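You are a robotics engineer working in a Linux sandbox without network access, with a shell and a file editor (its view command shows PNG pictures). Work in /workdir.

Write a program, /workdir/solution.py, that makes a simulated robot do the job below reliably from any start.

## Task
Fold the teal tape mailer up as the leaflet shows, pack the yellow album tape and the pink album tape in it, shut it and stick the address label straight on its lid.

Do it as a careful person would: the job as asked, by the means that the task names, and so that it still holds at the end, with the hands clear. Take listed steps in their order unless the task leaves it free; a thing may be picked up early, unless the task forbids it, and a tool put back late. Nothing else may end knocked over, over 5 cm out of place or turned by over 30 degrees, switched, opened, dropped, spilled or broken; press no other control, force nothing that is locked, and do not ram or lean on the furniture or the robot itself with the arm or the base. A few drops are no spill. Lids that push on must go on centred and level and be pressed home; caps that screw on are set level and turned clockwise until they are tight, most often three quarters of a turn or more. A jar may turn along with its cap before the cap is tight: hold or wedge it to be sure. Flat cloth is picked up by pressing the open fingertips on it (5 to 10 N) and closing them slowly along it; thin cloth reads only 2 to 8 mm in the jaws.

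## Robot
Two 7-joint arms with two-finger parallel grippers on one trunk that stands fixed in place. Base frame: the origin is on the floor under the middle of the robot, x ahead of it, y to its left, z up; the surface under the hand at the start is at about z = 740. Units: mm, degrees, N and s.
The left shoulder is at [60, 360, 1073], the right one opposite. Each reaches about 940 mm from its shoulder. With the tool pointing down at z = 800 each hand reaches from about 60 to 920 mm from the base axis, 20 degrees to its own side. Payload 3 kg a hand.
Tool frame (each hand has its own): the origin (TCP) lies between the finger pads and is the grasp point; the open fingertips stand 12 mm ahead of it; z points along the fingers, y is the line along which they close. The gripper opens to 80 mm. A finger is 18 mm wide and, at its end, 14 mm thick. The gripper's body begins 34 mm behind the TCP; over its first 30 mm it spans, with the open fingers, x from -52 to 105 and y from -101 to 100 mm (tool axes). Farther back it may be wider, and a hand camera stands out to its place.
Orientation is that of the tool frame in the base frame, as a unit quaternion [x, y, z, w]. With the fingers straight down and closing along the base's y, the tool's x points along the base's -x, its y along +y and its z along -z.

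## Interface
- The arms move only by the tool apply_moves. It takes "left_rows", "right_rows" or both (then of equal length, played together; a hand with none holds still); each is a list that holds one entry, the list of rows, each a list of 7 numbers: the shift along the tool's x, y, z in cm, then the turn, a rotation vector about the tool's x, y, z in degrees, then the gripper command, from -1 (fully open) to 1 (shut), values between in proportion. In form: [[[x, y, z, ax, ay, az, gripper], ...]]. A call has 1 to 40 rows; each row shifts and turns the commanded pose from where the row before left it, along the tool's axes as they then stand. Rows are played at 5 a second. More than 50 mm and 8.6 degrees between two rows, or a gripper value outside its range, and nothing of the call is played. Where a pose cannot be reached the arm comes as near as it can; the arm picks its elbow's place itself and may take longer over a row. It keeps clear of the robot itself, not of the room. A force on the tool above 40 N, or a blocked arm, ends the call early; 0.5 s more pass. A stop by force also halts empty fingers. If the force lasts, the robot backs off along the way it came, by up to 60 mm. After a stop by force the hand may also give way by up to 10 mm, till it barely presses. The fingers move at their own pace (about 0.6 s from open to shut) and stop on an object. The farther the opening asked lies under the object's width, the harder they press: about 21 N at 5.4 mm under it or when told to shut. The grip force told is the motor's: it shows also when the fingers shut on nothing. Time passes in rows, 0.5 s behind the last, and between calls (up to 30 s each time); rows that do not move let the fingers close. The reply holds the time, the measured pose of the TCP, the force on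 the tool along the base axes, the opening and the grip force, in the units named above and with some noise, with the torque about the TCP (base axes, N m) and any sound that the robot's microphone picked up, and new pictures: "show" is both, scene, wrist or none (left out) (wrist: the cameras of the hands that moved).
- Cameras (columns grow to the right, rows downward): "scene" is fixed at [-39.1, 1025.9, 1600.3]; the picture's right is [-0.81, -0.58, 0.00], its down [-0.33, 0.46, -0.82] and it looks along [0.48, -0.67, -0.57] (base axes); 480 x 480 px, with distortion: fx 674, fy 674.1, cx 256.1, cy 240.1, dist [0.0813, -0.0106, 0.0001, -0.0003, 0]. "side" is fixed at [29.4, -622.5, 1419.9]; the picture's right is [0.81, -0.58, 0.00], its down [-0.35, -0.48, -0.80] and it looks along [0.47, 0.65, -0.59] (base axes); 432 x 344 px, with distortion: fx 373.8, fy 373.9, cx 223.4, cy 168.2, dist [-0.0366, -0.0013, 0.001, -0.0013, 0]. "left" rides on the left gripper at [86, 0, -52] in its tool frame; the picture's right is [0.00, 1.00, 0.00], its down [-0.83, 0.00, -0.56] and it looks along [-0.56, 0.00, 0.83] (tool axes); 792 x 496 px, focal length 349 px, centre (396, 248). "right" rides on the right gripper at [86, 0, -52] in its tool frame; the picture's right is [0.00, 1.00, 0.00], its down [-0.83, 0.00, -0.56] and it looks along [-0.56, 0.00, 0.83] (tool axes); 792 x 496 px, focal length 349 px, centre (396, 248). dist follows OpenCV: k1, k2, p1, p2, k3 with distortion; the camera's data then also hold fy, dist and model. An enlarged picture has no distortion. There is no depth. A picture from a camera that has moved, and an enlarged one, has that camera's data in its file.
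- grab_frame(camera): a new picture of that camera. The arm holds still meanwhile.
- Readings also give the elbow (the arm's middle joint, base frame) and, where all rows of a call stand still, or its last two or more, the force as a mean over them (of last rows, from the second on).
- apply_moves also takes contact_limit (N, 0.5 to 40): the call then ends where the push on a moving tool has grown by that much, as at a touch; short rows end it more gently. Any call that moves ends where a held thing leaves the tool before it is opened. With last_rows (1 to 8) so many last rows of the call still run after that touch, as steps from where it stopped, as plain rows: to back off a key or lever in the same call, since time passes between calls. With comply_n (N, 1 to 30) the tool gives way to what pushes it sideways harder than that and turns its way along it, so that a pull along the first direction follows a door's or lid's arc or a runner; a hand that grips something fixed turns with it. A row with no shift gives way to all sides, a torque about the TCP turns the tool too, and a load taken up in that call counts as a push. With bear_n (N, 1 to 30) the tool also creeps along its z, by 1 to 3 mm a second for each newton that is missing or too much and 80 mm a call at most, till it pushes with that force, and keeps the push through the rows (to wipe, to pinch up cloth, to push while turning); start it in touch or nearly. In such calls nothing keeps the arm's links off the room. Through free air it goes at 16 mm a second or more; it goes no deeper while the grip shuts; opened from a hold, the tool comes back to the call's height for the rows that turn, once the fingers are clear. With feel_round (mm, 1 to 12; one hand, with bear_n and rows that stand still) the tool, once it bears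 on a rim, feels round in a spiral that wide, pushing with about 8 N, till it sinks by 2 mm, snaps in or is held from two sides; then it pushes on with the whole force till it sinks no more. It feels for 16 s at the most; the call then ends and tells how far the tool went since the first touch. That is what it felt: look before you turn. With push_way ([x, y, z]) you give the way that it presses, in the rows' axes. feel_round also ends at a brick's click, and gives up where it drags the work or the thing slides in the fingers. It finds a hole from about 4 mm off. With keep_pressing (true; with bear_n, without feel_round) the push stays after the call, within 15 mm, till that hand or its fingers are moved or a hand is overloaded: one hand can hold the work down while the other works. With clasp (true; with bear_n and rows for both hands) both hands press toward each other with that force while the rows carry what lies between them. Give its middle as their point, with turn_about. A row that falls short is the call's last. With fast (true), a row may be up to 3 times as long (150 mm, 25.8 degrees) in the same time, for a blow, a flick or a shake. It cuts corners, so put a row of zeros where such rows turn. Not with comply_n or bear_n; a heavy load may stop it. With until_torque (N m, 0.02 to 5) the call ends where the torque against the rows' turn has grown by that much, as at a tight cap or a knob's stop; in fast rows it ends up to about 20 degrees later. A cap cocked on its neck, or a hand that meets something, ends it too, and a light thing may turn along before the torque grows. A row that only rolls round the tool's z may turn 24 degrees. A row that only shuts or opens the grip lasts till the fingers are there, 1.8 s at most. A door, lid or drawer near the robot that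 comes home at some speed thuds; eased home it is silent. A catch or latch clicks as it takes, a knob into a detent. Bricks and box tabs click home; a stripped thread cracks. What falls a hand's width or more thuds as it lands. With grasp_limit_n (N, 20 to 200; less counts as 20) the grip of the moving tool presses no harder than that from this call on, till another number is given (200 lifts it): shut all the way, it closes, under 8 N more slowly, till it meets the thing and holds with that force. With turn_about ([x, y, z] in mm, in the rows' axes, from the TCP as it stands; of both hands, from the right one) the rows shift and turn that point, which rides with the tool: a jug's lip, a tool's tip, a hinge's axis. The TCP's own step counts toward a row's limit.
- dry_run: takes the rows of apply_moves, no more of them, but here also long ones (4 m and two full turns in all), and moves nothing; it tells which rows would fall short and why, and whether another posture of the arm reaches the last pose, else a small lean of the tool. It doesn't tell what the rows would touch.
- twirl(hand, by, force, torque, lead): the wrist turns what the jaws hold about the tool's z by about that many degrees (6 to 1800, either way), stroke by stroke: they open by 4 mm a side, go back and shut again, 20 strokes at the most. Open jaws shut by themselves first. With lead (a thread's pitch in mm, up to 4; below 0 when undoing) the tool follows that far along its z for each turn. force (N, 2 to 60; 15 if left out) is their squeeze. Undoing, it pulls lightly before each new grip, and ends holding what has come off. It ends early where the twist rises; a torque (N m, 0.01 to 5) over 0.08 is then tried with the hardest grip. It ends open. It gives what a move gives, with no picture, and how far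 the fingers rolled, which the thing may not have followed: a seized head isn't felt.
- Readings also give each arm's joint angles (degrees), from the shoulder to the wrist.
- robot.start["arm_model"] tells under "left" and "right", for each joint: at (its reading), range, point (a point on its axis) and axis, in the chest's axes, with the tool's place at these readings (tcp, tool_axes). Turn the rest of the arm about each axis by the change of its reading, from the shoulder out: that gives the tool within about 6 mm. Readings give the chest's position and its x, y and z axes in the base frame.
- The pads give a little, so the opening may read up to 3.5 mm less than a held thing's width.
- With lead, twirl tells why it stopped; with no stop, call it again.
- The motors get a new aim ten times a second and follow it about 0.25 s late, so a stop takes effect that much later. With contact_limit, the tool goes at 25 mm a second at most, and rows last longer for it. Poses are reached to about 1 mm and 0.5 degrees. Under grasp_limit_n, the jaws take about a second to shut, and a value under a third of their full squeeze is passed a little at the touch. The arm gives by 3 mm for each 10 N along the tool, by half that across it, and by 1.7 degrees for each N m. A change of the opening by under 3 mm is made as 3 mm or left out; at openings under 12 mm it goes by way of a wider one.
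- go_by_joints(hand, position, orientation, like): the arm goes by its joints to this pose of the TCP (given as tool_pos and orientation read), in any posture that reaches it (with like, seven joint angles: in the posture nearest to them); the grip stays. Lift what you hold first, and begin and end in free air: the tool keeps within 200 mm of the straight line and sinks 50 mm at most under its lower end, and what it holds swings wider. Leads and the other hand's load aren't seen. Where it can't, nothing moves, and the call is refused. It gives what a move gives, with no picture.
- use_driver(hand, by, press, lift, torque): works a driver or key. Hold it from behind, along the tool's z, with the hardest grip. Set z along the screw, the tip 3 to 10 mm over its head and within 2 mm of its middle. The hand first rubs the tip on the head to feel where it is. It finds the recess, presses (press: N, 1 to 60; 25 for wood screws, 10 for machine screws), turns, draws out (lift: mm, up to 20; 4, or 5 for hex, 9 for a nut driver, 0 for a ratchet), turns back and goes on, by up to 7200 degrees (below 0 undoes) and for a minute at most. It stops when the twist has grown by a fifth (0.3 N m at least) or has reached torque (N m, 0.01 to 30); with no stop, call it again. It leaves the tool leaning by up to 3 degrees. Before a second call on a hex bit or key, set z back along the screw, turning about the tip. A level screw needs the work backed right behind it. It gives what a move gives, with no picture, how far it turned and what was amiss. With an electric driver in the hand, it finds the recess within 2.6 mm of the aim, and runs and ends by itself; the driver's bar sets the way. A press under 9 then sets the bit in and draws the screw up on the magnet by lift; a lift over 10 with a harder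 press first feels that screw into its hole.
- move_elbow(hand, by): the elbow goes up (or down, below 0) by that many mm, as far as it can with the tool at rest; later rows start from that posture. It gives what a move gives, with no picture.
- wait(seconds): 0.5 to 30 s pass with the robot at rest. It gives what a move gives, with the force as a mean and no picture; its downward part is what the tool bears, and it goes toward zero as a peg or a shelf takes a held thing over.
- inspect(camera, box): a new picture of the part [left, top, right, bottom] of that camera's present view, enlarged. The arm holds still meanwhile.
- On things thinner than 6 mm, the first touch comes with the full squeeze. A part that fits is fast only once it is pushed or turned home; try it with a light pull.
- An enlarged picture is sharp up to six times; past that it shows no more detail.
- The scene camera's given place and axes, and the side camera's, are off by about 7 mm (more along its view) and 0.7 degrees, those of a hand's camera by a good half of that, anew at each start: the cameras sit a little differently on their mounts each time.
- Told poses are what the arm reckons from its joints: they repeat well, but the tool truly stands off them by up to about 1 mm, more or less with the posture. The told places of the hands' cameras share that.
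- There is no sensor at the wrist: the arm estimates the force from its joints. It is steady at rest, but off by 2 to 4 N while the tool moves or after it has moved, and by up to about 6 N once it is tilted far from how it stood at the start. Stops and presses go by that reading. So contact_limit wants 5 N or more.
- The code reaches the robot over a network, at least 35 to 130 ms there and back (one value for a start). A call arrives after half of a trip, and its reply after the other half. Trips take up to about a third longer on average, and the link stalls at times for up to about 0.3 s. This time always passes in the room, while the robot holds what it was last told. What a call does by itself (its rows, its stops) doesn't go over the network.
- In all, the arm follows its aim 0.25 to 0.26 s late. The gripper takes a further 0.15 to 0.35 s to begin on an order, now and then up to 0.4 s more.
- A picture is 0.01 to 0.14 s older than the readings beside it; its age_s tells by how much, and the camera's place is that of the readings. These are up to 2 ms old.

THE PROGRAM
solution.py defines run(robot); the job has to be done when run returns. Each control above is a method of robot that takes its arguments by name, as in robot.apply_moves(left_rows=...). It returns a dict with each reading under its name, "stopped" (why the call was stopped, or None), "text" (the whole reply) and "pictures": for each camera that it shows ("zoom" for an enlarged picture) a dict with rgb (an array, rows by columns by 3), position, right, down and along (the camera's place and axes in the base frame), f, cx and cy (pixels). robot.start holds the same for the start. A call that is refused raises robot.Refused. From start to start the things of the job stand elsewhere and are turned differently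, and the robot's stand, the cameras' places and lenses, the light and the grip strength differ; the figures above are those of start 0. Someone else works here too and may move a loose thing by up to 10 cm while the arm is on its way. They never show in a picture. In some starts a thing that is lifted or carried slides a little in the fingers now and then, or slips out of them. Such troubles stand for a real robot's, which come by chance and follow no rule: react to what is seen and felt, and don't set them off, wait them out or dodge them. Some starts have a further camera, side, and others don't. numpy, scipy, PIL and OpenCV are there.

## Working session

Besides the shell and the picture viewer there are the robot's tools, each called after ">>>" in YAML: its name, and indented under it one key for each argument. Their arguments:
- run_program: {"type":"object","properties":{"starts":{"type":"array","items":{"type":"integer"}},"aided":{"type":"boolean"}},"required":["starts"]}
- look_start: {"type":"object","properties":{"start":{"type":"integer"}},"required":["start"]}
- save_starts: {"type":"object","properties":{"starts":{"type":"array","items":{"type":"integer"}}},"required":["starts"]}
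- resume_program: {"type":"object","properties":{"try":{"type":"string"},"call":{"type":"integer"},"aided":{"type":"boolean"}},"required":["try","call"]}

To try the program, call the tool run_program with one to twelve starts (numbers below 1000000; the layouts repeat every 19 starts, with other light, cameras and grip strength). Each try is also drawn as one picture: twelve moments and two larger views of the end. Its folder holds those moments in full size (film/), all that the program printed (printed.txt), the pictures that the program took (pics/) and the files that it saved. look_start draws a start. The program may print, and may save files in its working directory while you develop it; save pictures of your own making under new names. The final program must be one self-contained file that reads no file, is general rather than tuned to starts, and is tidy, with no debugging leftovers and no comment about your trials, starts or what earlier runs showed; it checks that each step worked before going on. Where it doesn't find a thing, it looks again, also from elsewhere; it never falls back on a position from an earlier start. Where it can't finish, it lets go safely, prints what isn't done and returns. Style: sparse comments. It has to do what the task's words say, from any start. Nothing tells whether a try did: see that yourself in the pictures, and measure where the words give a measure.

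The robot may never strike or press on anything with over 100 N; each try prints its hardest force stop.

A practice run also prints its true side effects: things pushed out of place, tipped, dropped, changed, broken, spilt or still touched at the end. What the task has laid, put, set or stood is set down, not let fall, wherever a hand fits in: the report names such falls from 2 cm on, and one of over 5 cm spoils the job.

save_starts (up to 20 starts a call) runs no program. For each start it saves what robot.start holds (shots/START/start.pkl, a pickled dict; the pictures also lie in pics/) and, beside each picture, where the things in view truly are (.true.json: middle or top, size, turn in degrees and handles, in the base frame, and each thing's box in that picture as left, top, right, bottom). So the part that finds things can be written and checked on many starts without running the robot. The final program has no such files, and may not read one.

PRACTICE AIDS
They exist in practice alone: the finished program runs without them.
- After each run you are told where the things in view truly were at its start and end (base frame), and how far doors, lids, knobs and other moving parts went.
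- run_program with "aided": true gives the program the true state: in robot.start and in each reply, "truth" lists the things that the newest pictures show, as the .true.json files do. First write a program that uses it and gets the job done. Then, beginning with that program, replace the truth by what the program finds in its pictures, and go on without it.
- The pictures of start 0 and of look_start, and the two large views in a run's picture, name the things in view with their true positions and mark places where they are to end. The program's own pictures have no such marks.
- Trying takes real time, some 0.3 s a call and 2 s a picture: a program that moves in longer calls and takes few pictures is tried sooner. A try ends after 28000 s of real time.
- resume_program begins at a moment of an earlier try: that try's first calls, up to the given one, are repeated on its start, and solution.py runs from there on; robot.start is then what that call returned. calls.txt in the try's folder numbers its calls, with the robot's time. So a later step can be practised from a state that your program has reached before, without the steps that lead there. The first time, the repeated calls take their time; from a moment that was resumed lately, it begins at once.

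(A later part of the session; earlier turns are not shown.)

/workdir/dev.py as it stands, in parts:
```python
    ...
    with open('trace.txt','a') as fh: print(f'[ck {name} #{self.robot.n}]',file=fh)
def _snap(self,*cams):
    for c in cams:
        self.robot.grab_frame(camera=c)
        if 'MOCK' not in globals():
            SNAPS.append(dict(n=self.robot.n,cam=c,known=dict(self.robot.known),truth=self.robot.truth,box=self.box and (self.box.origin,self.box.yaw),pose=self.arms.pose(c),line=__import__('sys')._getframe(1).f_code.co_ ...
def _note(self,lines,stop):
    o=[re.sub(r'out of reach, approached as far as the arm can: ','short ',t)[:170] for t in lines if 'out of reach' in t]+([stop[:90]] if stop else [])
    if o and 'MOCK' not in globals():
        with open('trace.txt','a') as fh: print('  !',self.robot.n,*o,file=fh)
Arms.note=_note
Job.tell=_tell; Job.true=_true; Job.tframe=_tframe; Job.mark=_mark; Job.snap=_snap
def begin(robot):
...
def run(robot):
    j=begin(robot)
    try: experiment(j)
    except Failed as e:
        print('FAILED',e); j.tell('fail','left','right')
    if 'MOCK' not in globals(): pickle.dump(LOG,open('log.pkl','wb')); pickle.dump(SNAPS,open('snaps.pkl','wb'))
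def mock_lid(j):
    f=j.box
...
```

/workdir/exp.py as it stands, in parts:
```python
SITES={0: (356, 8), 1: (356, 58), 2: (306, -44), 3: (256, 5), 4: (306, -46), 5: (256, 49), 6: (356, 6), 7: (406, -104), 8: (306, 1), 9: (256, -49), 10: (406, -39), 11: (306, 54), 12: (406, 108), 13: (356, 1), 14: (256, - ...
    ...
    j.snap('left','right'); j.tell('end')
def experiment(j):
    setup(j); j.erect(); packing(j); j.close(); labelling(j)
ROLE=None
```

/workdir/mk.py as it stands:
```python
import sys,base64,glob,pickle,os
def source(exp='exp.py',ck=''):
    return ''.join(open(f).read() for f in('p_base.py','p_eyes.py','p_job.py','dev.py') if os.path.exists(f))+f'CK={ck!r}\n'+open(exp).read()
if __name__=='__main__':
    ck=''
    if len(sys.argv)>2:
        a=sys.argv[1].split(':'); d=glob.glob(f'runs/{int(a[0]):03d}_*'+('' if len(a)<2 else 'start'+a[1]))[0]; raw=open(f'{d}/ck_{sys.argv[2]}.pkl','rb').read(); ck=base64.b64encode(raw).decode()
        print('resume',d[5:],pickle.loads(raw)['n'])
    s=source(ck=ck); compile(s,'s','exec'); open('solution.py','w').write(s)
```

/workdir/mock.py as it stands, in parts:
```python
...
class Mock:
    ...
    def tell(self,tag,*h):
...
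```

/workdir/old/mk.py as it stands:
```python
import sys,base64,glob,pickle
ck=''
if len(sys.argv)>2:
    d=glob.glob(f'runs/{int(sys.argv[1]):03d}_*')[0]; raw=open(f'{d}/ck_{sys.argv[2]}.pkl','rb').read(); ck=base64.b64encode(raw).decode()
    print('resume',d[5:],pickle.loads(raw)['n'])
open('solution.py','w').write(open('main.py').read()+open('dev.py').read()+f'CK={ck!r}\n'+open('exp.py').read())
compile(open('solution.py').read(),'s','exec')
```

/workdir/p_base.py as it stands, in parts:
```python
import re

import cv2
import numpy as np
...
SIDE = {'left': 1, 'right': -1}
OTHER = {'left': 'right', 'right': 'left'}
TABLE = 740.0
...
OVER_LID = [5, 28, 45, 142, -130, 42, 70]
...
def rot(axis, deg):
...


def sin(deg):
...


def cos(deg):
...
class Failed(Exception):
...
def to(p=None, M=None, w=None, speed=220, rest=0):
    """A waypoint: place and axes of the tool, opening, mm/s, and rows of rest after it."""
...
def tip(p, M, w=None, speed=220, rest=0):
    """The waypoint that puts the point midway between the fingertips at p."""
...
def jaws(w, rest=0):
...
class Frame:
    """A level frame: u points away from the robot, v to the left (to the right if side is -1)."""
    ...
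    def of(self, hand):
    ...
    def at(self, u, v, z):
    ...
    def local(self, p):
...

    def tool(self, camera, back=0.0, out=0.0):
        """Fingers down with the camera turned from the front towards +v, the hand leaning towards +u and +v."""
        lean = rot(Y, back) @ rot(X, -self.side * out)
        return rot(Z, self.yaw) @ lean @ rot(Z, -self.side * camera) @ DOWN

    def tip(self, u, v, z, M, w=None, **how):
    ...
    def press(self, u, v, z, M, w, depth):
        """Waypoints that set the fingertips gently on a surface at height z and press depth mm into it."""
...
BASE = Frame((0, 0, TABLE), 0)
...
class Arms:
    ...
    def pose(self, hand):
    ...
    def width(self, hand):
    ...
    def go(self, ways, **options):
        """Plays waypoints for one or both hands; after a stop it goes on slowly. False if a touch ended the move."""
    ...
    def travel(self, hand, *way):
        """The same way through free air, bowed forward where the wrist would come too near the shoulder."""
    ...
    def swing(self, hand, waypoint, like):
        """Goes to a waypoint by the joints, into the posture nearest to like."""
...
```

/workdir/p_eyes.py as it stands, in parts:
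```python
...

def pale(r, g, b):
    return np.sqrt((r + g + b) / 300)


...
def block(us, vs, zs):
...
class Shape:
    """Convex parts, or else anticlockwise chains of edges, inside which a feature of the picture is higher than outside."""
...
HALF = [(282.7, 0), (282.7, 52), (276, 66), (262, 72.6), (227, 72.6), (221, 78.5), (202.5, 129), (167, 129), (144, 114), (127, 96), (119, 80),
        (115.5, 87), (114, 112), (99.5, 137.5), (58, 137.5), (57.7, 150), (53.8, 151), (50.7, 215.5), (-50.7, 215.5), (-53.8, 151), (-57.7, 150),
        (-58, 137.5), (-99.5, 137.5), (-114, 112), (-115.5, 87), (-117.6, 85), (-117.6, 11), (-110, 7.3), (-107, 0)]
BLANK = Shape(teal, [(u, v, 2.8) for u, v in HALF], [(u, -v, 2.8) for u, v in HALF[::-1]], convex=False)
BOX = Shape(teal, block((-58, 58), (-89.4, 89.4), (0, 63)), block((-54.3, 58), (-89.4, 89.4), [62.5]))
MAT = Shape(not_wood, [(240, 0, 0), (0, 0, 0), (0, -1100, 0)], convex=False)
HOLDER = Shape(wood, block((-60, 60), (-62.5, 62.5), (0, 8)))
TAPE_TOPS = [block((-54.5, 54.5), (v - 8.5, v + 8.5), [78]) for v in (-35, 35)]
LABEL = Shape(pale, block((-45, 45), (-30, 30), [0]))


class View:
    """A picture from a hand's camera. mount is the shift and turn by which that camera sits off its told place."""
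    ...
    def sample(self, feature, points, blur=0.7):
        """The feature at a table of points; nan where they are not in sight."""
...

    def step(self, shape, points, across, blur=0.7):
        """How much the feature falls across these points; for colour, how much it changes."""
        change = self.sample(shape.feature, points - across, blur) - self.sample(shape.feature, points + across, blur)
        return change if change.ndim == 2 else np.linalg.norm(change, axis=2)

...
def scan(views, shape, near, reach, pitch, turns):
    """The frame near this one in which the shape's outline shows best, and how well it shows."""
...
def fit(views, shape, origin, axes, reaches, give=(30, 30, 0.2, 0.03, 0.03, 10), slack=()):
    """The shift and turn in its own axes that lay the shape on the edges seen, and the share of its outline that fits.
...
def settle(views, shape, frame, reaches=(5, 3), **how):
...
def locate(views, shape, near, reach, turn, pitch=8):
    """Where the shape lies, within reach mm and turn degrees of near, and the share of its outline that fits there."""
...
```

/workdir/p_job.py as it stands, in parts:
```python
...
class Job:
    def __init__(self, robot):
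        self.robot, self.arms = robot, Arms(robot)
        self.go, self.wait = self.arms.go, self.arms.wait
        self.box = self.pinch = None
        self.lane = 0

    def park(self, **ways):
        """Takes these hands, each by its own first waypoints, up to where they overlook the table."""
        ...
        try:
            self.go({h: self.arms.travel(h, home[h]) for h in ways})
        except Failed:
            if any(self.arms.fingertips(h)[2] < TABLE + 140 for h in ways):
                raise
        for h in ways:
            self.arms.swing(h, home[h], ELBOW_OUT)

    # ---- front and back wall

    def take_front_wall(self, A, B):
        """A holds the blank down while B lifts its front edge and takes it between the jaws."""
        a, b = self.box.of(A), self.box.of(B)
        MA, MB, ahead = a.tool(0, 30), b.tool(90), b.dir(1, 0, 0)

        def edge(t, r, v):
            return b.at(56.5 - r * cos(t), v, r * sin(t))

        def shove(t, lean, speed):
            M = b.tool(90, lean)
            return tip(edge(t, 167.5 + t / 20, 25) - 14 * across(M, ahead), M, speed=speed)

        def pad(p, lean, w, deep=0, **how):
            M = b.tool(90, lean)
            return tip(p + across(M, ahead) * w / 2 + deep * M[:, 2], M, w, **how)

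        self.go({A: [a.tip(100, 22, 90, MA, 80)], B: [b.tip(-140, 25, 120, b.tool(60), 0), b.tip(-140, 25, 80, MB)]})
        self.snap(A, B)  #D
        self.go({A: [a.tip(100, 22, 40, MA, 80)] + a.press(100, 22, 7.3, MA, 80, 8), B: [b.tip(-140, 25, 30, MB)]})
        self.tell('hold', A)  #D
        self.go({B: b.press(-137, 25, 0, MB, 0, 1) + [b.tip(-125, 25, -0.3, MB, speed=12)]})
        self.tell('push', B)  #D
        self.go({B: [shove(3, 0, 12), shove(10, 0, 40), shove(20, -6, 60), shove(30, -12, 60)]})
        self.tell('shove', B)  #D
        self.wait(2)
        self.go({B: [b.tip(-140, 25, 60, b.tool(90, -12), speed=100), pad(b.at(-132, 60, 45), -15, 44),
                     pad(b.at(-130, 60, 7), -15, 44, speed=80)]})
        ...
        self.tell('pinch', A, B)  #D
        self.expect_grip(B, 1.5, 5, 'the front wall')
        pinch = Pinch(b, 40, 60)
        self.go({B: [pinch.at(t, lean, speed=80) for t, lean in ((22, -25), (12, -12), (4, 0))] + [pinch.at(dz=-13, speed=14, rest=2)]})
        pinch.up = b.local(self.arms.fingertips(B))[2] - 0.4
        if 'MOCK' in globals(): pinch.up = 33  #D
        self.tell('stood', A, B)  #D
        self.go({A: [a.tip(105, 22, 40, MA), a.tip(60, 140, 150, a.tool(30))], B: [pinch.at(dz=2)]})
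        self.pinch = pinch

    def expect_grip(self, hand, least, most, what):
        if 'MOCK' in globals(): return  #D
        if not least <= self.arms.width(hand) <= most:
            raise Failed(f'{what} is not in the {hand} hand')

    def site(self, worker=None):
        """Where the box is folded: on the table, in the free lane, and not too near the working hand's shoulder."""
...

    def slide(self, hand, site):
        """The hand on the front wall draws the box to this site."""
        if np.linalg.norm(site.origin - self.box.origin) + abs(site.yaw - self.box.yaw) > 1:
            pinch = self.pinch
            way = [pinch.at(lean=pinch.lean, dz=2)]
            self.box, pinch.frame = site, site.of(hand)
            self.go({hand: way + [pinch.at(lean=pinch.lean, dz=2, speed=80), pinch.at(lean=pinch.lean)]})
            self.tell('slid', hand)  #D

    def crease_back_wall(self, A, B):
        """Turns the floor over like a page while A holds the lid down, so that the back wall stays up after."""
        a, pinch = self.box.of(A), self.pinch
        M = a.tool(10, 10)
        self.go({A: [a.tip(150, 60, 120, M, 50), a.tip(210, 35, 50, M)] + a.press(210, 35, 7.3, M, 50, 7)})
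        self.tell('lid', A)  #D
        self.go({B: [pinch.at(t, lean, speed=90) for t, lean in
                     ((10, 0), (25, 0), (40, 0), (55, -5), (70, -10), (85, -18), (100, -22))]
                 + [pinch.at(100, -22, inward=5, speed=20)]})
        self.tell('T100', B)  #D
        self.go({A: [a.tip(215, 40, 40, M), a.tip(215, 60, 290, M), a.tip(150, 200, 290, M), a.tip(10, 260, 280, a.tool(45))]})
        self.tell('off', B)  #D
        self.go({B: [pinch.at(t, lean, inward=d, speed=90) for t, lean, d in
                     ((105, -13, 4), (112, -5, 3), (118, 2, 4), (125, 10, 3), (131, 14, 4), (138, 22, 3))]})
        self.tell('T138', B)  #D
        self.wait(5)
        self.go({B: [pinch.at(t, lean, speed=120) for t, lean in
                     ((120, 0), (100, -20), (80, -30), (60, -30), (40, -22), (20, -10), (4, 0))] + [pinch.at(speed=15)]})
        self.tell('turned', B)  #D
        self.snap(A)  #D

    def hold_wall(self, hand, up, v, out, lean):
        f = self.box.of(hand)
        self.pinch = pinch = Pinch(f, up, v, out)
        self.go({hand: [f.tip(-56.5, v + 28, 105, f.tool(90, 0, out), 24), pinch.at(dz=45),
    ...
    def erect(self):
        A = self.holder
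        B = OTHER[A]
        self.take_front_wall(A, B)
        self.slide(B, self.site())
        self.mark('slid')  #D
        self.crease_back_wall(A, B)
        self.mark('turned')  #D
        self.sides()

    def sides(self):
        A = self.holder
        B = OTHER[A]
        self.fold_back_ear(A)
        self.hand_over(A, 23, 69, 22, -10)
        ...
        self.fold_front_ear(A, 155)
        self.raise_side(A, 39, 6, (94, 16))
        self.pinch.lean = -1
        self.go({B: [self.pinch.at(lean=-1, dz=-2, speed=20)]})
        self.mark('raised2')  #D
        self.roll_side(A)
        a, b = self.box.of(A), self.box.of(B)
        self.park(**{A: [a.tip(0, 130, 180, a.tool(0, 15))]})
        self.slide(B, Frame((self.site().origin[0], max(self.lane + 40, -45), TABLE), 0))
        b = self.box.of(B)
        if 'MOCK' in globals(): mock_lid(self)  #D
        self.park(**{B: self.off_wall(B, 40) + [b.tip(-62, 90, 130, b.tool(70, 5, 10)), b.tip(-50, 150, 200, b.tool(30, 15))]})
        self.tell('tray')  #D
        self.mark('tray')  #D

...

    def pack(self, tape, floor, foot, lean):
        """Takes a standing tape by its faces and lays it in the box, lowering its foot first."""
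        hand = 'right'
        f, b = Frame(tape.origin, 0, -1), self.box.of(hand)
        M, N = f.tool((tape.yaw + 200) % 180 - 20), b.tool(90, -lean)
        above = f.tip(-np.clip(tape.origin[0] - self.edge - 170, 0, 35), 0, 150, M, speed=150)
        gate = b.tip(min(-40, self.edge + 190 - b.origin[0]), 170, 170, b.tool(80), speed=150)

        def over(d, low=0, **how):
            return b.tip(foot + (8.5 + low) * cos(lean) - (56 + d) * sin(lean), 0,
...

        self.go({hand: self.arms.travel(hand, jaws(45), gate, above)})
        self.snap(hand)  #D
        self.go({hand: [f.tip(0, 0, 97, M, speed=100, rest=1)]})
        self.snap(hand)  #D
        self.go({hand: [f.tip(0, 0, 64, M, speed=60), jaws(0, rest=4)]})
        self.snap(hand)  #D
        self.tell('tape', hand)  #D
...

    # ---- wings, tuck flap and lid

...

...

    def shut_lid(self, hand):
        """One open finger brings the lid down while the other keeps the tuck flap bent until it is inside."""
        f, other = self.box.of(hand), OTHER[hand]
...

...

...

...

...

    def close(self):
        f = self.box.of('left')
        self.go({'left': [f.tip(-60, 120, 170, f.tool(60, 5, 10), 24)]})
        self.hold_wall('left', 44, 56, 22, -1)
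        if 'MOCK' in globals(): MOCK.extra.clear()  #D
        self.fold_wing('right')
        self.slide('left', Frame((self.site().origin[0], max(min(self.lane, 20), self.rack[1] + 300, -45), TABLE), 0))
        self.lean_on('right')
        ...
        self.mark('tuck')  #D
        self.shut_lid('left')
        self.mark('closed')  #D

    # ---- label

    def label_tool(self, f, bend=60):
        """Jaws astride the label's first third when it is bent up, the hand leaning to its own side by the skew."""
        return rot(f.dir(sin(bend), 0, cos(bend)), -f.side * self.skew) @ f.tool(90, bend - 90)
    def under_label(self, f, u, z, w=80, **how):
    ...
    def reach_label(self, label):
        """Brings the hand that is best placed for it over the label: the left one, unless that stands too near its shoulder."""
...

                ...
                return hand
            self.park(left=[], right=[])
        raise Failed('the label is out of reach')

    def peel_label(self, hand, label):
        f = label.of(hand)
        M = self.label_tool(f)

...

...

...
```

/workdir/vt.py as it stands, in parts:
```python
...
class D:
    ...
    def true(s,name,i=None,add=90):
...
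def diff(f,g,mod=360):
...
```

```bash
cd /workdir && python3 - <<'E'
s=open('p_base.py').read()
s=s.replace("import re\n","import re\nfrom contextlib import suppress\n",1)
s=s.replace('''    def tool(self, camera, back=0.0, out=0.0):''','''    def apart(self, other):
        return np.linalg.norm(self.origin - other.origin) + abs(self.yaw - other.yaw)

    def tool(self, camera, back=0.0, out=0.0):''')
open('p_base.py','w').write(s)

s=open('p_eyes.py').read()
s=s.replace('''def pale(r, g, b):''','''def rosy(r, g, b):
    return (r + b - 2 * g) / (r + g + b + 30)


def pale(r, g, b):''')
s=s.replace('''BOX = Shape''','''WINGS = Shape(teal, [(u - 56.5, v, 1.4) for u, v in HALF[3:11]], [(u - 56.5, -v, 1.4) for u, v in HALF[10:2:-1]], convex=False)
BOX = Shape''')
s=s.replace('''TAPE_TOPS = [block((-54.5, 54.5), (v - 8.5, v + 8.5), [78]) for v in (-35, 35)]
''','''TAPE_TOP = block((-54.5, 54.5), (-8.5, 8.5), [78])
''')
s=s.replace('''LABEL = Shape(pale, block((-45, 45), (-30, 30), [0]))
''','''ON_FEEDER = Shape(pale, block((-45, 45), (-30, 30), [75]))
ON_LID = Shape(pale, block((-45, 45), (-30, 30), [0]))
HANGING = Shape(pale, [(-30, -30, 0), (0, -30, -2), (30, -30, -6), (30, 30, -6), (0, 30, -2), (-30, 30, 0)], convex=False)
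''')
s=s.replace('''    def step(self, shape''','''    def mean(self, feature, frame, us, vs, zs):
        values = self.sample(feature, frame.origin + block(us, vs, zs)[None] @ frame.axes.T)
        return np.nansum(values) / max(np.isfinite(values).sum(), 1)

    def step(self, shape''')
open('p_eyes.py','w').write(s)

s=open('p_job.py').read()
def rep(a,b,n=1):
    global s
    assert s.count(a)==n,(a,s.count(a))
    s=s.replace(a,b)
rep('''        self.box = self.pinch = None
        self.lane = 0
''','''        self.mounts = {h: np.zeros(6) for h in SIDE}
        self.box = self.pinch = self.rack = None
        self.edge = self.lane = self.skew = 0
        self.slots, self.carrying = [-35, 35], False
''')
rep('''    # ---- front and back wall

    def take_front_wall(self, A, B):
        """A holds the blank down while B lifts its front edge and takes it between the jaws."""
''','''    def let_go(self):
        """Sets down what is carried, opens the jaws and takes both hands clear."""
        arms, ways = self.arms, {}
        arms.goal = dict(arms.aim)
        if self.carrying:
            self.go({'right': [to(arms.goal['right'][0] * [1, 1, 0] + (TABLE + 20) * Z)]}, contact_limit=8)
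            self.carrying = False
        for h, (p, M, gap) in arms.goal.items():
            back = p - 50 * M[:, 2]
            ways[h] = [jaws(max(gap, min(arms.width(h) + 16, 80)), rest=2), to(back, speed=60),
                       to(back + Z * max(0, TABLE + 200 - back[2]), speed=120)] if p[2] < TABLE + 280 else []
        self.park(**ways)

    def attempt(self, step):
        """Runs a step that begins with both hands parked; where it fails, they let go and it begins anew."""
        for tries_left in (2, 1, 0):
            try:
                return step()
            except Failed as trouble:
                self.tell(f'again: {trouble}', *SIDE)  #D
                if not tries_left:
                    raise
                print(f'Trying again: {trouble}.')
                self.let_go()

    def expect_grip(self, hand, least, most, what):
        if 'MOCK' in globals(): return  #D
        if not least <= self.arms.width(hand) <= most:
            raise Failed(f'{what} is not in the {hand} hand')

    # ---- finding things

    def look(self, *hands):
        return [View(self.robot.grab_frame(camera=h)['pictures'][h], self.mounts[h], self.arms.width(h)) for h in hands]

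    def look_from(self, x, y, z, camera, back):
        self.go({h: [BASE.of(h).tip(x, y + self.lane * SIDE[h], z, BASE.of(h).tool(camera, back))] for h in SIDE})
        views = self.look(*SIDE)
        self.park(left=[], right=[])
        return views

    def find(self, what, search, least):
        """Searches the pictures of the parked hands; while nothing fits well enough, they look from other places."""
        for place in (None, (445, 185, 325, 25, 20), (415, 285, 325, -20, 20)):
            frame, share = search(self.look_from(*place) if place else self.look(*SIDE))
            self.seen(what, frame, share)  #D
            if share >= least:
                return frame
        raise Failed(f'{what} is not to be seen')

    def find_room(self):
        """The mat's near left corner tells where the table begins and where the free lane on it runs."""
        corner = self.find('the mat', lambda views: scan(views, MAT, Frame((320, 620, TABLE), 0), (200, 240), 4, [0]), 0.25)
        self.edge, self.lane = corner.origin[:2] - (4, 617)

    def find_box(self, least):
        self.box = self.find('the mailer', lambda views: locate(views, BOX, self.box, 110, 24), least)

    def follow_box(self, views):
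        seen, share = locate(views, BOX, self.box, 110, 24)
        self.seen('follow mailer', seen, share)  #D
        if share > 0.33 and seen.apart(self.box) > 7:
            self.box = seen

    def calibrate(self, views, blank):
        """Fits the blank's outline, and with it how the cameras sit on the hands."""
        slack = [(mount, (3, 3, 5, 0.4, 0.4, 0.4)) for mount in self.mounts.values()] + [(view.shift, [0.5] * 3) for view in views]
        return settle(views, BLANK, blank, (14, 7, 4, 3), slack=slack)

    # ---- front and back wall

    def reach_blank(self):
        """Finds the blank and brings the hands over it. Returns the one that is to hold it down, and the other one."""
        def search(parked):
            views[:] = parked + self.look_from(470, 140, 290, 110, 0)
            return self.calibrate(views, locate(views, BLANK, Frame((500, 0, TABLE), 0), (240, 300), 48, 12)[0])

        views = []
        self.box = self.find('the flat mailer', search, 0.75)
        far = {h: max(np.linalg.norm(p[:2] - (60, 360 * SIDE[h])) for p in (self.box.at(210, 0, 0), self.site().at(245, 0, 0))) for h in SIDE}
        A, B = ('right', 'left') if far['left'] > max(790, far['right']) else SIDE
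        a, b = self.box.of(A), self.box.of(B)
        self.go({A: [a.tip(100, 22, 90, a.tool(0, 30), 80)], B: [b.tip(-140, 25, 120, b.tool(60), 0), b.tip(-140, 25, 80, b.tool(90))]})
        close = self.look(A, B)
        seen, share = settle(close, BLANK, self.box, (14, 7, 4))
        self.seen('close flat mailer', seen, share)  #D
        if share < 0.6 or seen.apart(self.box) > 6:
            raise Failed('the mailer has been moved')
        self.box, _ = self.calibrate(views + close, self.box)
        self.seen('final flat mailer', self.box, _)  #D
        return A, B

    def take_front_wall(self):
        """A holds the blank down while B lifts its front edge and takes it between the jaws."""
        A, B = self.reach_blank()
''')
rep('''        self.go({A: [a.tip(100, 22, 90, MA, 80)], B: [b.tip(-140, 25, 120, b.tool(60), 0), b.tip(-140, 25, 80, MB)]})
        self.snap(A, B)  #D
''','')
rep('''        self.pinch = pinch

    def expect_grip(self, hand, least, most, what):
        if 'MOCK' in globals(): return  #D
        if not least <= self.arms.width(hand) <= most:
            raise Failed(f'{what} is not in the {hand} hand')
''','''        self.pinch = pinch
        return A, B
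''')
rep("if np.linalg.norm(site.origin - self.box.origin) + abs(site.yaw - self.box.yaw) > 1:","if site.apart(self.box) > 1:")
rep('''        self.tell('turned', B)  #D
        self.snap(A)  #D
''','''        self.tell('turned', B)  #D
        x, share = fit(self.look(A), WINGS, self.box.at(56.5, 0, 1.4), self.box.axes @ rot(Y, -65), (20, 10, 5), (2, 2, 1, 0.5, 10, 1))
        self.seen(f'back wall {65 - x[4]:.0f}', None, share)  #D
        if share > 0.7 and 65 - x[4] < 40:
            raise Failed('the back wall does not stay up')
''')
rep('''        A = self.holder
        B = OTHER[A]
        self.take_front_wall(A, B)
''','''        self.park(left=[], right=[])
        self.find_room()
        self.park(left=[], right=[])
        A, B = self.attempt(self.take_front_wall)
''')
rep('''        self.sides()

    def sides(self):
        A = self.holder
        B = OTHER[A]
''','')
rep('''        self.slide(B, Frame((self.site().origin[0], max(self.lane + 40, -45), TABLE), 0))
''','''        self.slide(B, self.packing_site())
''')
rep('''    def slide(self, hand, site):''','''    def packing_site(self):
        return Frame((self.site().origin[0], max(self.lane + 40, -45), TABLE), 0)

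    def slide(self, hand, site):''')
a=s.index("    def pack(self, tape"); b=s.index("    # ---- wings, tuck")
s=s[:a]+'''    def spot_rack(self, views):
        """The holder, turned along the tapes that still stand in it."""
        if self.rack is None:
            near, reach, turns = Frame((self.edge + 170, self.lane - 380, TABLE), 0), (150, 220), (0, 90)
        else:
            near, reach, turns = self.rack, 112, (0,)
        holder, _ = scan(views[-1:], HOLDER, near, reach, 8, range(-42, 43, 6))
        tops = Shape(colour, *[TAPE_TOP + v * Y for v in self.slots])
        fits = [scan(views[-1:], tops, Frame(holder.origin, holder.yaw + turn), 14, 2, np.arange(-9, 9.1, 1.5)) for turn in turns]
        rack, share = settle(views[-1:], tops, max(fits, key=lambda found: found[1])[0])
        if self.rack is not None and len(self.slots) == 1 and np.all(abs(self.rack.local(rack.origin)) < (18, 5, 1)):
            rack = Frame(rack.at(rack.local(self.rack.origin)[0], 0, 0), rack.yaw)
        return rack, share

    def gate(self):
        b = self.box.of('right')
        return b.tip(min(-40, self.edge + 190 - b.origin[0]), 170, 170, b.tool(80), speed=150)

    def take_tape(self):
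        """Lifts a standing tape out of the holder by its faces, the yellow one first."""
        hand = 'right'
        self.rack = self.find('the holder with the tapes', self.spot_rack, 0.7)
        M = BASE.of(hand).tool((self.rack.yaw + 200) % 180 - 20)

        def above(v):
            p = self.rack.at(0, v, 150)
            return tip(p - X * np.clip(p[0] - self.edge - 170, 0, 35), M, speed=150)

        self.go({hand: self.arms.travel(hand, jaws(45), self.gate(), above(np.mean(self.slots)))})
        view, = self.look(hand)
        seen, share = self.spot_rack([view])
        self.seen('close tapes', seen, share)  #D
        if share < 0.55 or seen.apart(self.rack) > 10:
            raise Failed('the tapes have been moved')
        self.rack = seen
        v = min(self.slots, key=lambda v: view.mean(rosy, seen, range(-40, 41, 8), [v - 8.5 * np.sign(v)], range(35, 71, 7)))
        self.go({hand: [above(v), seen.tip(0, v, 97, M, speed=100, rest=1), seen.tip(0, v, 64, M, speed=60), jaws(0, rest=4)]})
        self.tell('tape', hand)  #D
        self.expect_grip(hand, 13, 19, 'the tape')
        self.go({hand: [seen.tip(0, v, 95, M, speed=60), above(v)]})
        self.expect_grip(hand, 13, 19, 'the tape')
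        self.slots.remove(v)
        self.carrying = True

    def lay_tape(self, floor, foot, lean):
        """Lowers the tape into the box foot first and lets it lie back."""
        hand, b = 'right', self.box.of('right')

        def over(d, low=0, **how):
            return self.box.tip(foot + (8.5 + low) * cos(lean) - (56 + d) * sin(lean), 0,
                                floor + (8.5 + low) * sin(lean) + (56 + d) * cos(lean), self.box.of(hand).tool(90, -lean), **how)

        self.go({hand: self.arms.travel(hand, self.gate(), b.tip(-45, 40, 170, b.tool(90, -15), speed=150), over(110, speed=150))})
        self.follow_box(self.look(*SIDE))
        self.expect_grip(hand, 13, 19, 'the tape')
        self.go({hand: [over(110, speed=100), over(18, speed=120, rest=1)]})
        self.go({hand: [over(1, speed=25, rest=1)]}, contact_limit=10)
        self.tell('in', hand)  #D
        self.carrying = False
        self.park(right=[jaws(26), over(1, 3, speed=20, rest=2), over(25, 3, speed=25), over(110), b.tip(-45, 40, 170, b.tool(90, -15))])
        self.tell('out', hand)  #D

    def pack(self):
        for place in ((2.8, 36, 35), (19.8, 28, 43)):
            self.find_box(0.45)
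            self.attempt(self.take_tape)
            if 'MOCK' in globals(): mock_took(self)  #D
            self.lay_tape(*place)
            middle = min(view.mean(teal, self.box, range(-15, 26, 5), range(-40, 41, 5), [place[0] + 17]) for view in self.look(*SIDE))
            self.seen('tape in', None, middle)  #D
            if middle > 0.6:
                raise Failed('the tape does not lie in the mailer')
        self.mark('packed')  #D

'''+s[b:]
rep('''    def close(self):
        f = self.box.of('left')
        self.go({'left': [f.tip(-60, 120, 170, f.tool(60, 5, 10), 24)]})
        self.hold_wall('left', 44, 56, 22, -1)
        if 'MOCK' in globals(): MOCK.extra.clear()  #D
''','''    def take_tray(self):
        self.find_box(0.45)
        f = self.box.of('left')
        self.go({'left': [f.tip(-60, 120, 170, f.tool(60, 5, 10), 24)]})
        self.hold_wall('left', 44, 56, 22, -1)

    def close(self):
        self.attempt(self.take_tray)
        if 'MOCK' in globals(): MOCK.extra.clear()  #D
        if self.box.apart(self.packing_site()) > 12:
            self.slide('left', self.packing_site())
''')
rep("self.rack[1] + 300","self.rack.origin[1] + 300")
rep('''        self.snap(hand)  #D

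    def shut_lid''','''
    def shut_lid''')
rep('''        self.shut_lid('left')
''','''        self.shut_lid('left')
        self.find_box(0.6)
        ajar = min(view.mean(teal, self.box.of(h), range(-40, -29, 5), [-72], [92]) for h, view in zip(SIDE, self.look(*SIDE)))
        self.seen('ajar', None, ajar)  #D
        if ajar > 0.6:
            raise Failed('the lid does not stay shut')
''')
a=s.index("    def peel_label(self")
s=s[:a]+'''    def peel_label(self):
        """Bends the label's free end up, pinches it and peels the rest off. Returns the hand that has it."""
        near = Frame((self.edge + 150, self.lane + 380, TABLE), 0)
        label = self.find('the label', lambda views: locate(views[:1], ON_FEEDER, near, (170, 230), 60), 0.8)
        hand = self.reach_label(label)
        self.tell(f'skew{hand[0]}{self.skew}', hand)  #D
        seen, share = locate(self.look(hand), ON_FEEDER, label, 104, 24)
        self.seen('close label', seen, share)  #D
        if seen.apart(label) > 10:
            raise Failed('the label has been moved')
        f = label.of(hand)
        M = self.label_tool(f)

        def under(*place, **how):
            return self.under_label(f, *place, **how)

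        self.go({hand: [under(-57, 85), under(-50, 58, speed=100), under(-36, 52, speed=60, rest=1)]})
        self.tell('lab', hand)  #D
        self.go({hand: [under(u, z, speed=30) for u, z in ((-33, 70), (-28, 80), (-24, 85))] + [under(-23, 86, 12, speed=45)]})
        self.tell('labup', hand)  #D
        self.go({hand: [under(-22, 87, 0, speed=20, rest=4)]})
        self.tell('labpinch', hand)  #D
        self.go({hand: [f.tip(u, 0, z, M, speed=40) for u, z in ((-18, 105), (-10, 125), (-6, 150))]})
        with suppress(Failed):
            self.go({hand: [f.tip(8, 0, 215, M, speed=150)]})
        self.tell('peeled', hand)  #D
        self.mark('label')  #D
        return hand

    def label_place(self):
        return Frame(self.box.at(-1, -18.5, 61.5), self.box.yaw)

    def sight_label(self, view, f, M):
        """The shift and the turn of the hand that make up for how the label sits in the jaws."""
        point, axes = f.at(-5, 0, 80), rot(Z, f.yaw) @ rot(Y, 45)
        middle = point + 46 * axes[:, 0]
        x, share = fit([view], HANGING, middle, axes, (24, 12, 6, 4), (10, 10, 1.5, 1.5, 4, 8))
        self.seen(f'hanging {x.round(1)}', None, share)  #D
        if share < 0.6:
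            raise Failed('the label is not in the hand')
        turn = rot(axes[:, 2], -x[5])
        return middle + turn @ (point - middle - axes[:, :2] @ x[:2]) - point, turn @ M

    def stick_label(self):
        """Lays the label on from its far end; the other hand holds it down while the finger comes off the glue."""
        hand = self.peel_label()
        other = OTHER[hand]
        f, g = self.label_place().of(hand), self.label_place().of(other)
        aside = (self.lane - f.origin[1]) * g.side
        M, N, flat = self.label_tool(f, 45), g.tool(175, 33, -6), f.tool(0)
        touch = 9 * abs(N[2, 0]) + 14 * abs(N[2, 1])
        above = [g.tip(50, aside + 130, 240, g.tool(110, 15), 0), g.tip(85, aside + 10, 190, g.tool(175, 22))]
        if not self.arms.swing(hand, f.tip(-5, 0, 160, M), OVER_LID):
            self.go({hand: self.arms.travel(hand, f.tip(-5, 0, 160, M, speed=150))})
        self.park(**{other: []})
        self.go({hand: [f.tip(-5, 0, 80, M, speed=80)]})
        self.go({other: above})
        self.tell('hanging', hand, other)  #D
        shift, M = self.sight_label(*self.look(other), f, M)
        e = Frame(f.origin + shift, f.yaw, f.side)
        self.go({hand: [e.tip(u, 0, z, M, speed=30, rest=1) for u, z in ((-3, 72), (-3, 57), (-10, 50), (-17.5, 32), (-26.3, 11.5))]})
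        self.tell('laid', hand)  #D
        self.mark('laid')  #D
        self.go({other: [g.tip(80, 0, 70, N), g.tip(50, 0, 40, N)] + g.press(30, 0, touch, N, 0, 5)})
        self.tell('labhold', other)  #D
        self.go({hand: [e.tip(-19.3, 0, 19, M, 20, speed=14, rest=1), e.tip(-34, 0, 19, M, speed=20, rest=1), e.tip(-58, 0, 28, M, speed=40)]})
        self.tell('away', hand)  #D
        self.park(**{other: [g.tip(38, 0, 30, N, speed=60), g.tip(80, 0, 70, N), *above[::-1]]})
        way = [f.tip(-45, 0, 70, M), f.tip(0, 0, 70, f.tool(60)), f.tip(30, 0, 40, flat, 0)]
        for u in (30, 0, -30):
            way += f.press(u, 0, 0, flat, 0, 4) + [to(rest=2), f.tip(u, 0, 12, flat, speed=60)]
        self.go({hand: way})
        self.tell('stuck', hand)  #D
        self.park(**{hand: [f.tip(0, 20, 100, f.tool(0, 10))]})

    def label(self):
        self.attempt(self.stick_label)
        self.find_box(0.6)
        place = self.label_place()
        seen = self.find('the label on the lid', lambda views: locate(views, ON_LID, place, 50, 30), 0.7)
        if abs(seen.yaw - place.yaw) > 5:
            raise Failed('the label is askew')


def run(robot):
    job = Job(robot)
    steps = [('folding the mailer', job.erect), ('packing the tapes', job.pack), ('shutting the mailer', job.close),
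             ('sticking the label on', job.label)]
    for done, (_, step) in enumerate(steps):
        try:
            step()
        except (Failed, robot.Refused) as trouble:
            with suppress(Failed, robot.Refused):
                job.let_go()
            print(f'Stopped: {trouble}. Not done:', ', '.join(name for name, _ in steps[done:]) + '.')
            return
    print('The mailer is folded, packed, shut and labelled.')
'''
open('p_job.py','w').write(s)

s=open('dev.py').read()
a=s.index("def _snap("); b=s.index("def _note(")
s=s[:a]+'''_look0=Job.look
def _look(self,*cams):
    if 'MOCK' in globals(): return [None]*len(cams)
    out=[]
    for c in cams:
        out+=_look0(self,c)
        SNAPS.append(dict(n=self.robot.n,cam=c,known=dict(self.robot.known),truth=self.robot.truth,box=self.box and (self.box.origin,self.box.yaw),pose=self.arms.pose(c),w=self.arms.width(c),mount=self.mounts[c].copy(),skew=self.skew,line=__import__('sys')._getframe(1).f_code.co_name))
    return out
def _seen(self,what,f,share):
    o=f'  > {what} {share:.2f}'
    if f is not None:
        o+=f' ({f.origin[0]:.0f},{f.origin[1]:.0f},{f.yaw:.0f})'; K=self.robot.known; T=None
        if K and 'mailer' in what: T=self.tframe('teal tape mailer')
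        if K and 'label' in what and 'address label' in K: T=self.tframe('address label')
        if K and 'tapes' in what and len(self.slots)==2 and 'pink album tape' in K and 'yellow album tape' in K:
            y,p=(self.tframe(c+' album tape',0) for c in('yellow','pink')); T=Frame((y.origin+p.origin)/2,y.yaw)
        if T: d=T.local(f.origin); o+=f' err({d[0]:.1f},{d[1]:.1f},{(f.yaw-T.yaw+90)%180-90:.1f})'
    if 'MOCK' not in globals():
        with open('trace.txt','a') as fh: print(o,file=fh)
Job.look=_look; Job.seen=_seen; Job.snap=_look
'''+s[b:]
s=s.replace("Job.mark=_mark; Job.snap=_snap","Job.mark=_mark")
s=s.replace('''        print('FAILED',e); j.tell('fail','left','right')
''','''        print('FAILED',e); j.tell('fail','left','right')
        with suppress(Failed): j.let_go()
''')
s+='''def mock_took(j):
    del MOCK.O['yellow a' if 'yellow a' in MOCK.O else 'pink alb']
def mock_eyes(j):
    G=globals(); MOCK.free=True
    def rack():
        y,p=(j.tframe(c+' album tape',0) for c in('yellow','pink')); return Frame((y.origin+p.origin)/2,y.yaw)
    def find(self,what,search,least):
        if os.environ.get('AGAIN'):
            for place in ((445, 185, 325, 25, 20), (415, 285, 325, -20, 20)): self.look_from(*place)
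            self.tell('again')
        if what=='the mat': e,l=SITES[MOCK.layout]; return Frame((e+4,l+617,740),0)
        if what=='the flat mailer': self.look_from(470,140,290,110,0); self.tell('P2'); return j.tframe('teal tape mailer')
        if what=='the mailer': return self.box
        if what=='the label': return j.tframe('address label')
        return rack() if 'tapes' in what else self.label_place()
    class V:
        def mean(s,f,fr,us,vs,zs): return vs[0]/100 if f is rosy else 0
    Job.find=find; Job.spot_rack=lambda s,v:(rack(),1); Job.look=lambda s,*h:[V() for _ in h]; Job.calibrate=lambda s,v,f:(f,1)
    G['settle']=G['locate']=lambda v,s,f,*a,**k:(f,1); G['fit']=lambda *a,**k:(np.zeros(6),1)
import os
'''
open('dev.py','w').write(s)
open('e_full.py','w').write('''def experiment(j):
    if 'MOCK' in globals(): mock_eyes(j)
    j.erect(); j.pack(); j.close(); j.label(); j.tell('end')
''')
E
cat sites.py e_full.py > exp.py; python3 mk.py; time AGAIN=1 LIM=4 python3 mock.py exp.py | cut -c1-250
```

```text
in | R:lid body [19x 0]
out | R:lid body [19x 0]
skew | l0  [11x 0]; l15  [3]; r0  [4 5 9 14 15]; r20  [8 16]
lab | nearL  [0:4 13:-6 17:-32]
skewl15 | L j2 [3]
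be | L:labelfe cam [5:1]
off | R:pickup body [7:3]
wing | R j2 [7:2 10:2 12:3]
wing' | L j2 [7:4 10:4 12:4]
T138 | R:pickup l6 [8:4]
skewl0 | nearL  [13:3 17:-23]
labup | nearL  [13:1 17:-25]
labpinch | nearL  [13:-3 17:-28]
peeled | nearL  [13:-3 17:-28]
turned | nearR  [15:-4]
be1 | L:labelfe l5p [15:3]
be' | R:picksup body [15]
be1' | R:picksup body [15:2]
again''''''''' | Jr:pickup l6 [15]
real	1m4.677s
user	2m0.737s
sys	0m0.353s
```

```bash
cd /workdir && cat > t_job.py <<'E'
from vt import *
exec(open('p_job.py').read())
Job.seen=lambda s,w,f,sh:print('   ',w,round(sh,2))
for d in sorted(glob.glob('data/081*')):
    o=D(d); S=o.snaps; out=[]; j=Job.__new__(Job); j.rack=None; j.slots=[-35,35]; j.edge,j.lane=SITES[o.start%19]
    y,p=(o.true(c+' album tape',add=0) for c in('yellow','pink')); T=Frame((y.origin+p.origin)/2,y.yaw)
    K=[k for k,s in enumerate(S) if s['line']=='packing']; P=[k for k,s in enumerate(S) if s['line']=='pack']; L=[k for k,s in enumerate(S) if s['line']=='labelling']
    j.rack,sh=j.spot_rack([o.view(K[0]),o.view(K[1])]); out.append(f'{diff(j.rack,T,180)}{sh:.2f}')
    j.rack,sh=j.spot_rack([o.view(P[0],45)]); out.append(f'{diff(j.rack,T,180)}{sh:.2f}')
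    j.slots=[35 if abs((j.rack.yaw-T.yaw+180)%360-180)<90 else -35]
    r,sh=j.spot_rack([o.view(P[5],45)]); out.append(f'{diff(r,T,180)}{sh:.2f}')
    for k,z in((K[0],20),(K[2],20),(K[4],37)):
        B=o.true('teal tape mailer',k); out.append('%.2f'%o.view(k).mean(teal,B,range(-15,26,5),range(-40,41,5),[z]))
    B=o.true('teal tape mailer',L[0]); out.append(str([round(float(o.view(L[i]).mean(teal,B.of(h),range(-40,-29,5),[-72],[92])),2) for i,h in enumerate(SIDE)]))
    print(o.start,*out)
j.box=B; j.skew=0; f=j.label_place().of('left'); v=o.view(L[0])
try: print(j.sight_label(v,f,j.label_tool(f,45)))
except Failed as e: print(e)
E
python3 t_job.py
```

```text
33 ( -1.9,  0.7,  0.1)1.00 ( -1.7,  0.9,  0.3)0.98 ( -1.7,  0.5,  0.3)1.00 0.62 -0.10 -0.10 [-0.09, -0.01]
35 ( -0.6, -2.2, -0.2)0.98 (  0.3, -1.4, -0.4)0.96 (  0.3, -1.2, -0.4)1.00 0.63 -0.03 -0.10 [-0.06, 0.0]
41 ( -0.6,  0.4,  0.4)0.99 (  1.3,  1.4,  0.4)1.00 (  1.3,  1.1,  0.5)1.00 0.61 -0.10 -0.10 [-0.09, -0.02]
62 ( -2.2,  0.6, -0.4)1.00 (  0.3,  0.2, -0.6)0.76 (  0.3,  0.2, -0.6)1.00 0.61 -0.05 -0.10 [-0.09, -0.06]
    hanging [ 29.  -32.5   3.3   1.6  16.4  10.1] 0.33
the label is not in the hand
```

```bash
cd /workdir && sed -i 's/if middle > 0.6:/if middle > 0.3:/; s/if ajar > 0.6:/if ajar > 0.3:/' p_job.py && python3 mk.py
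```

```text
(no output)
```

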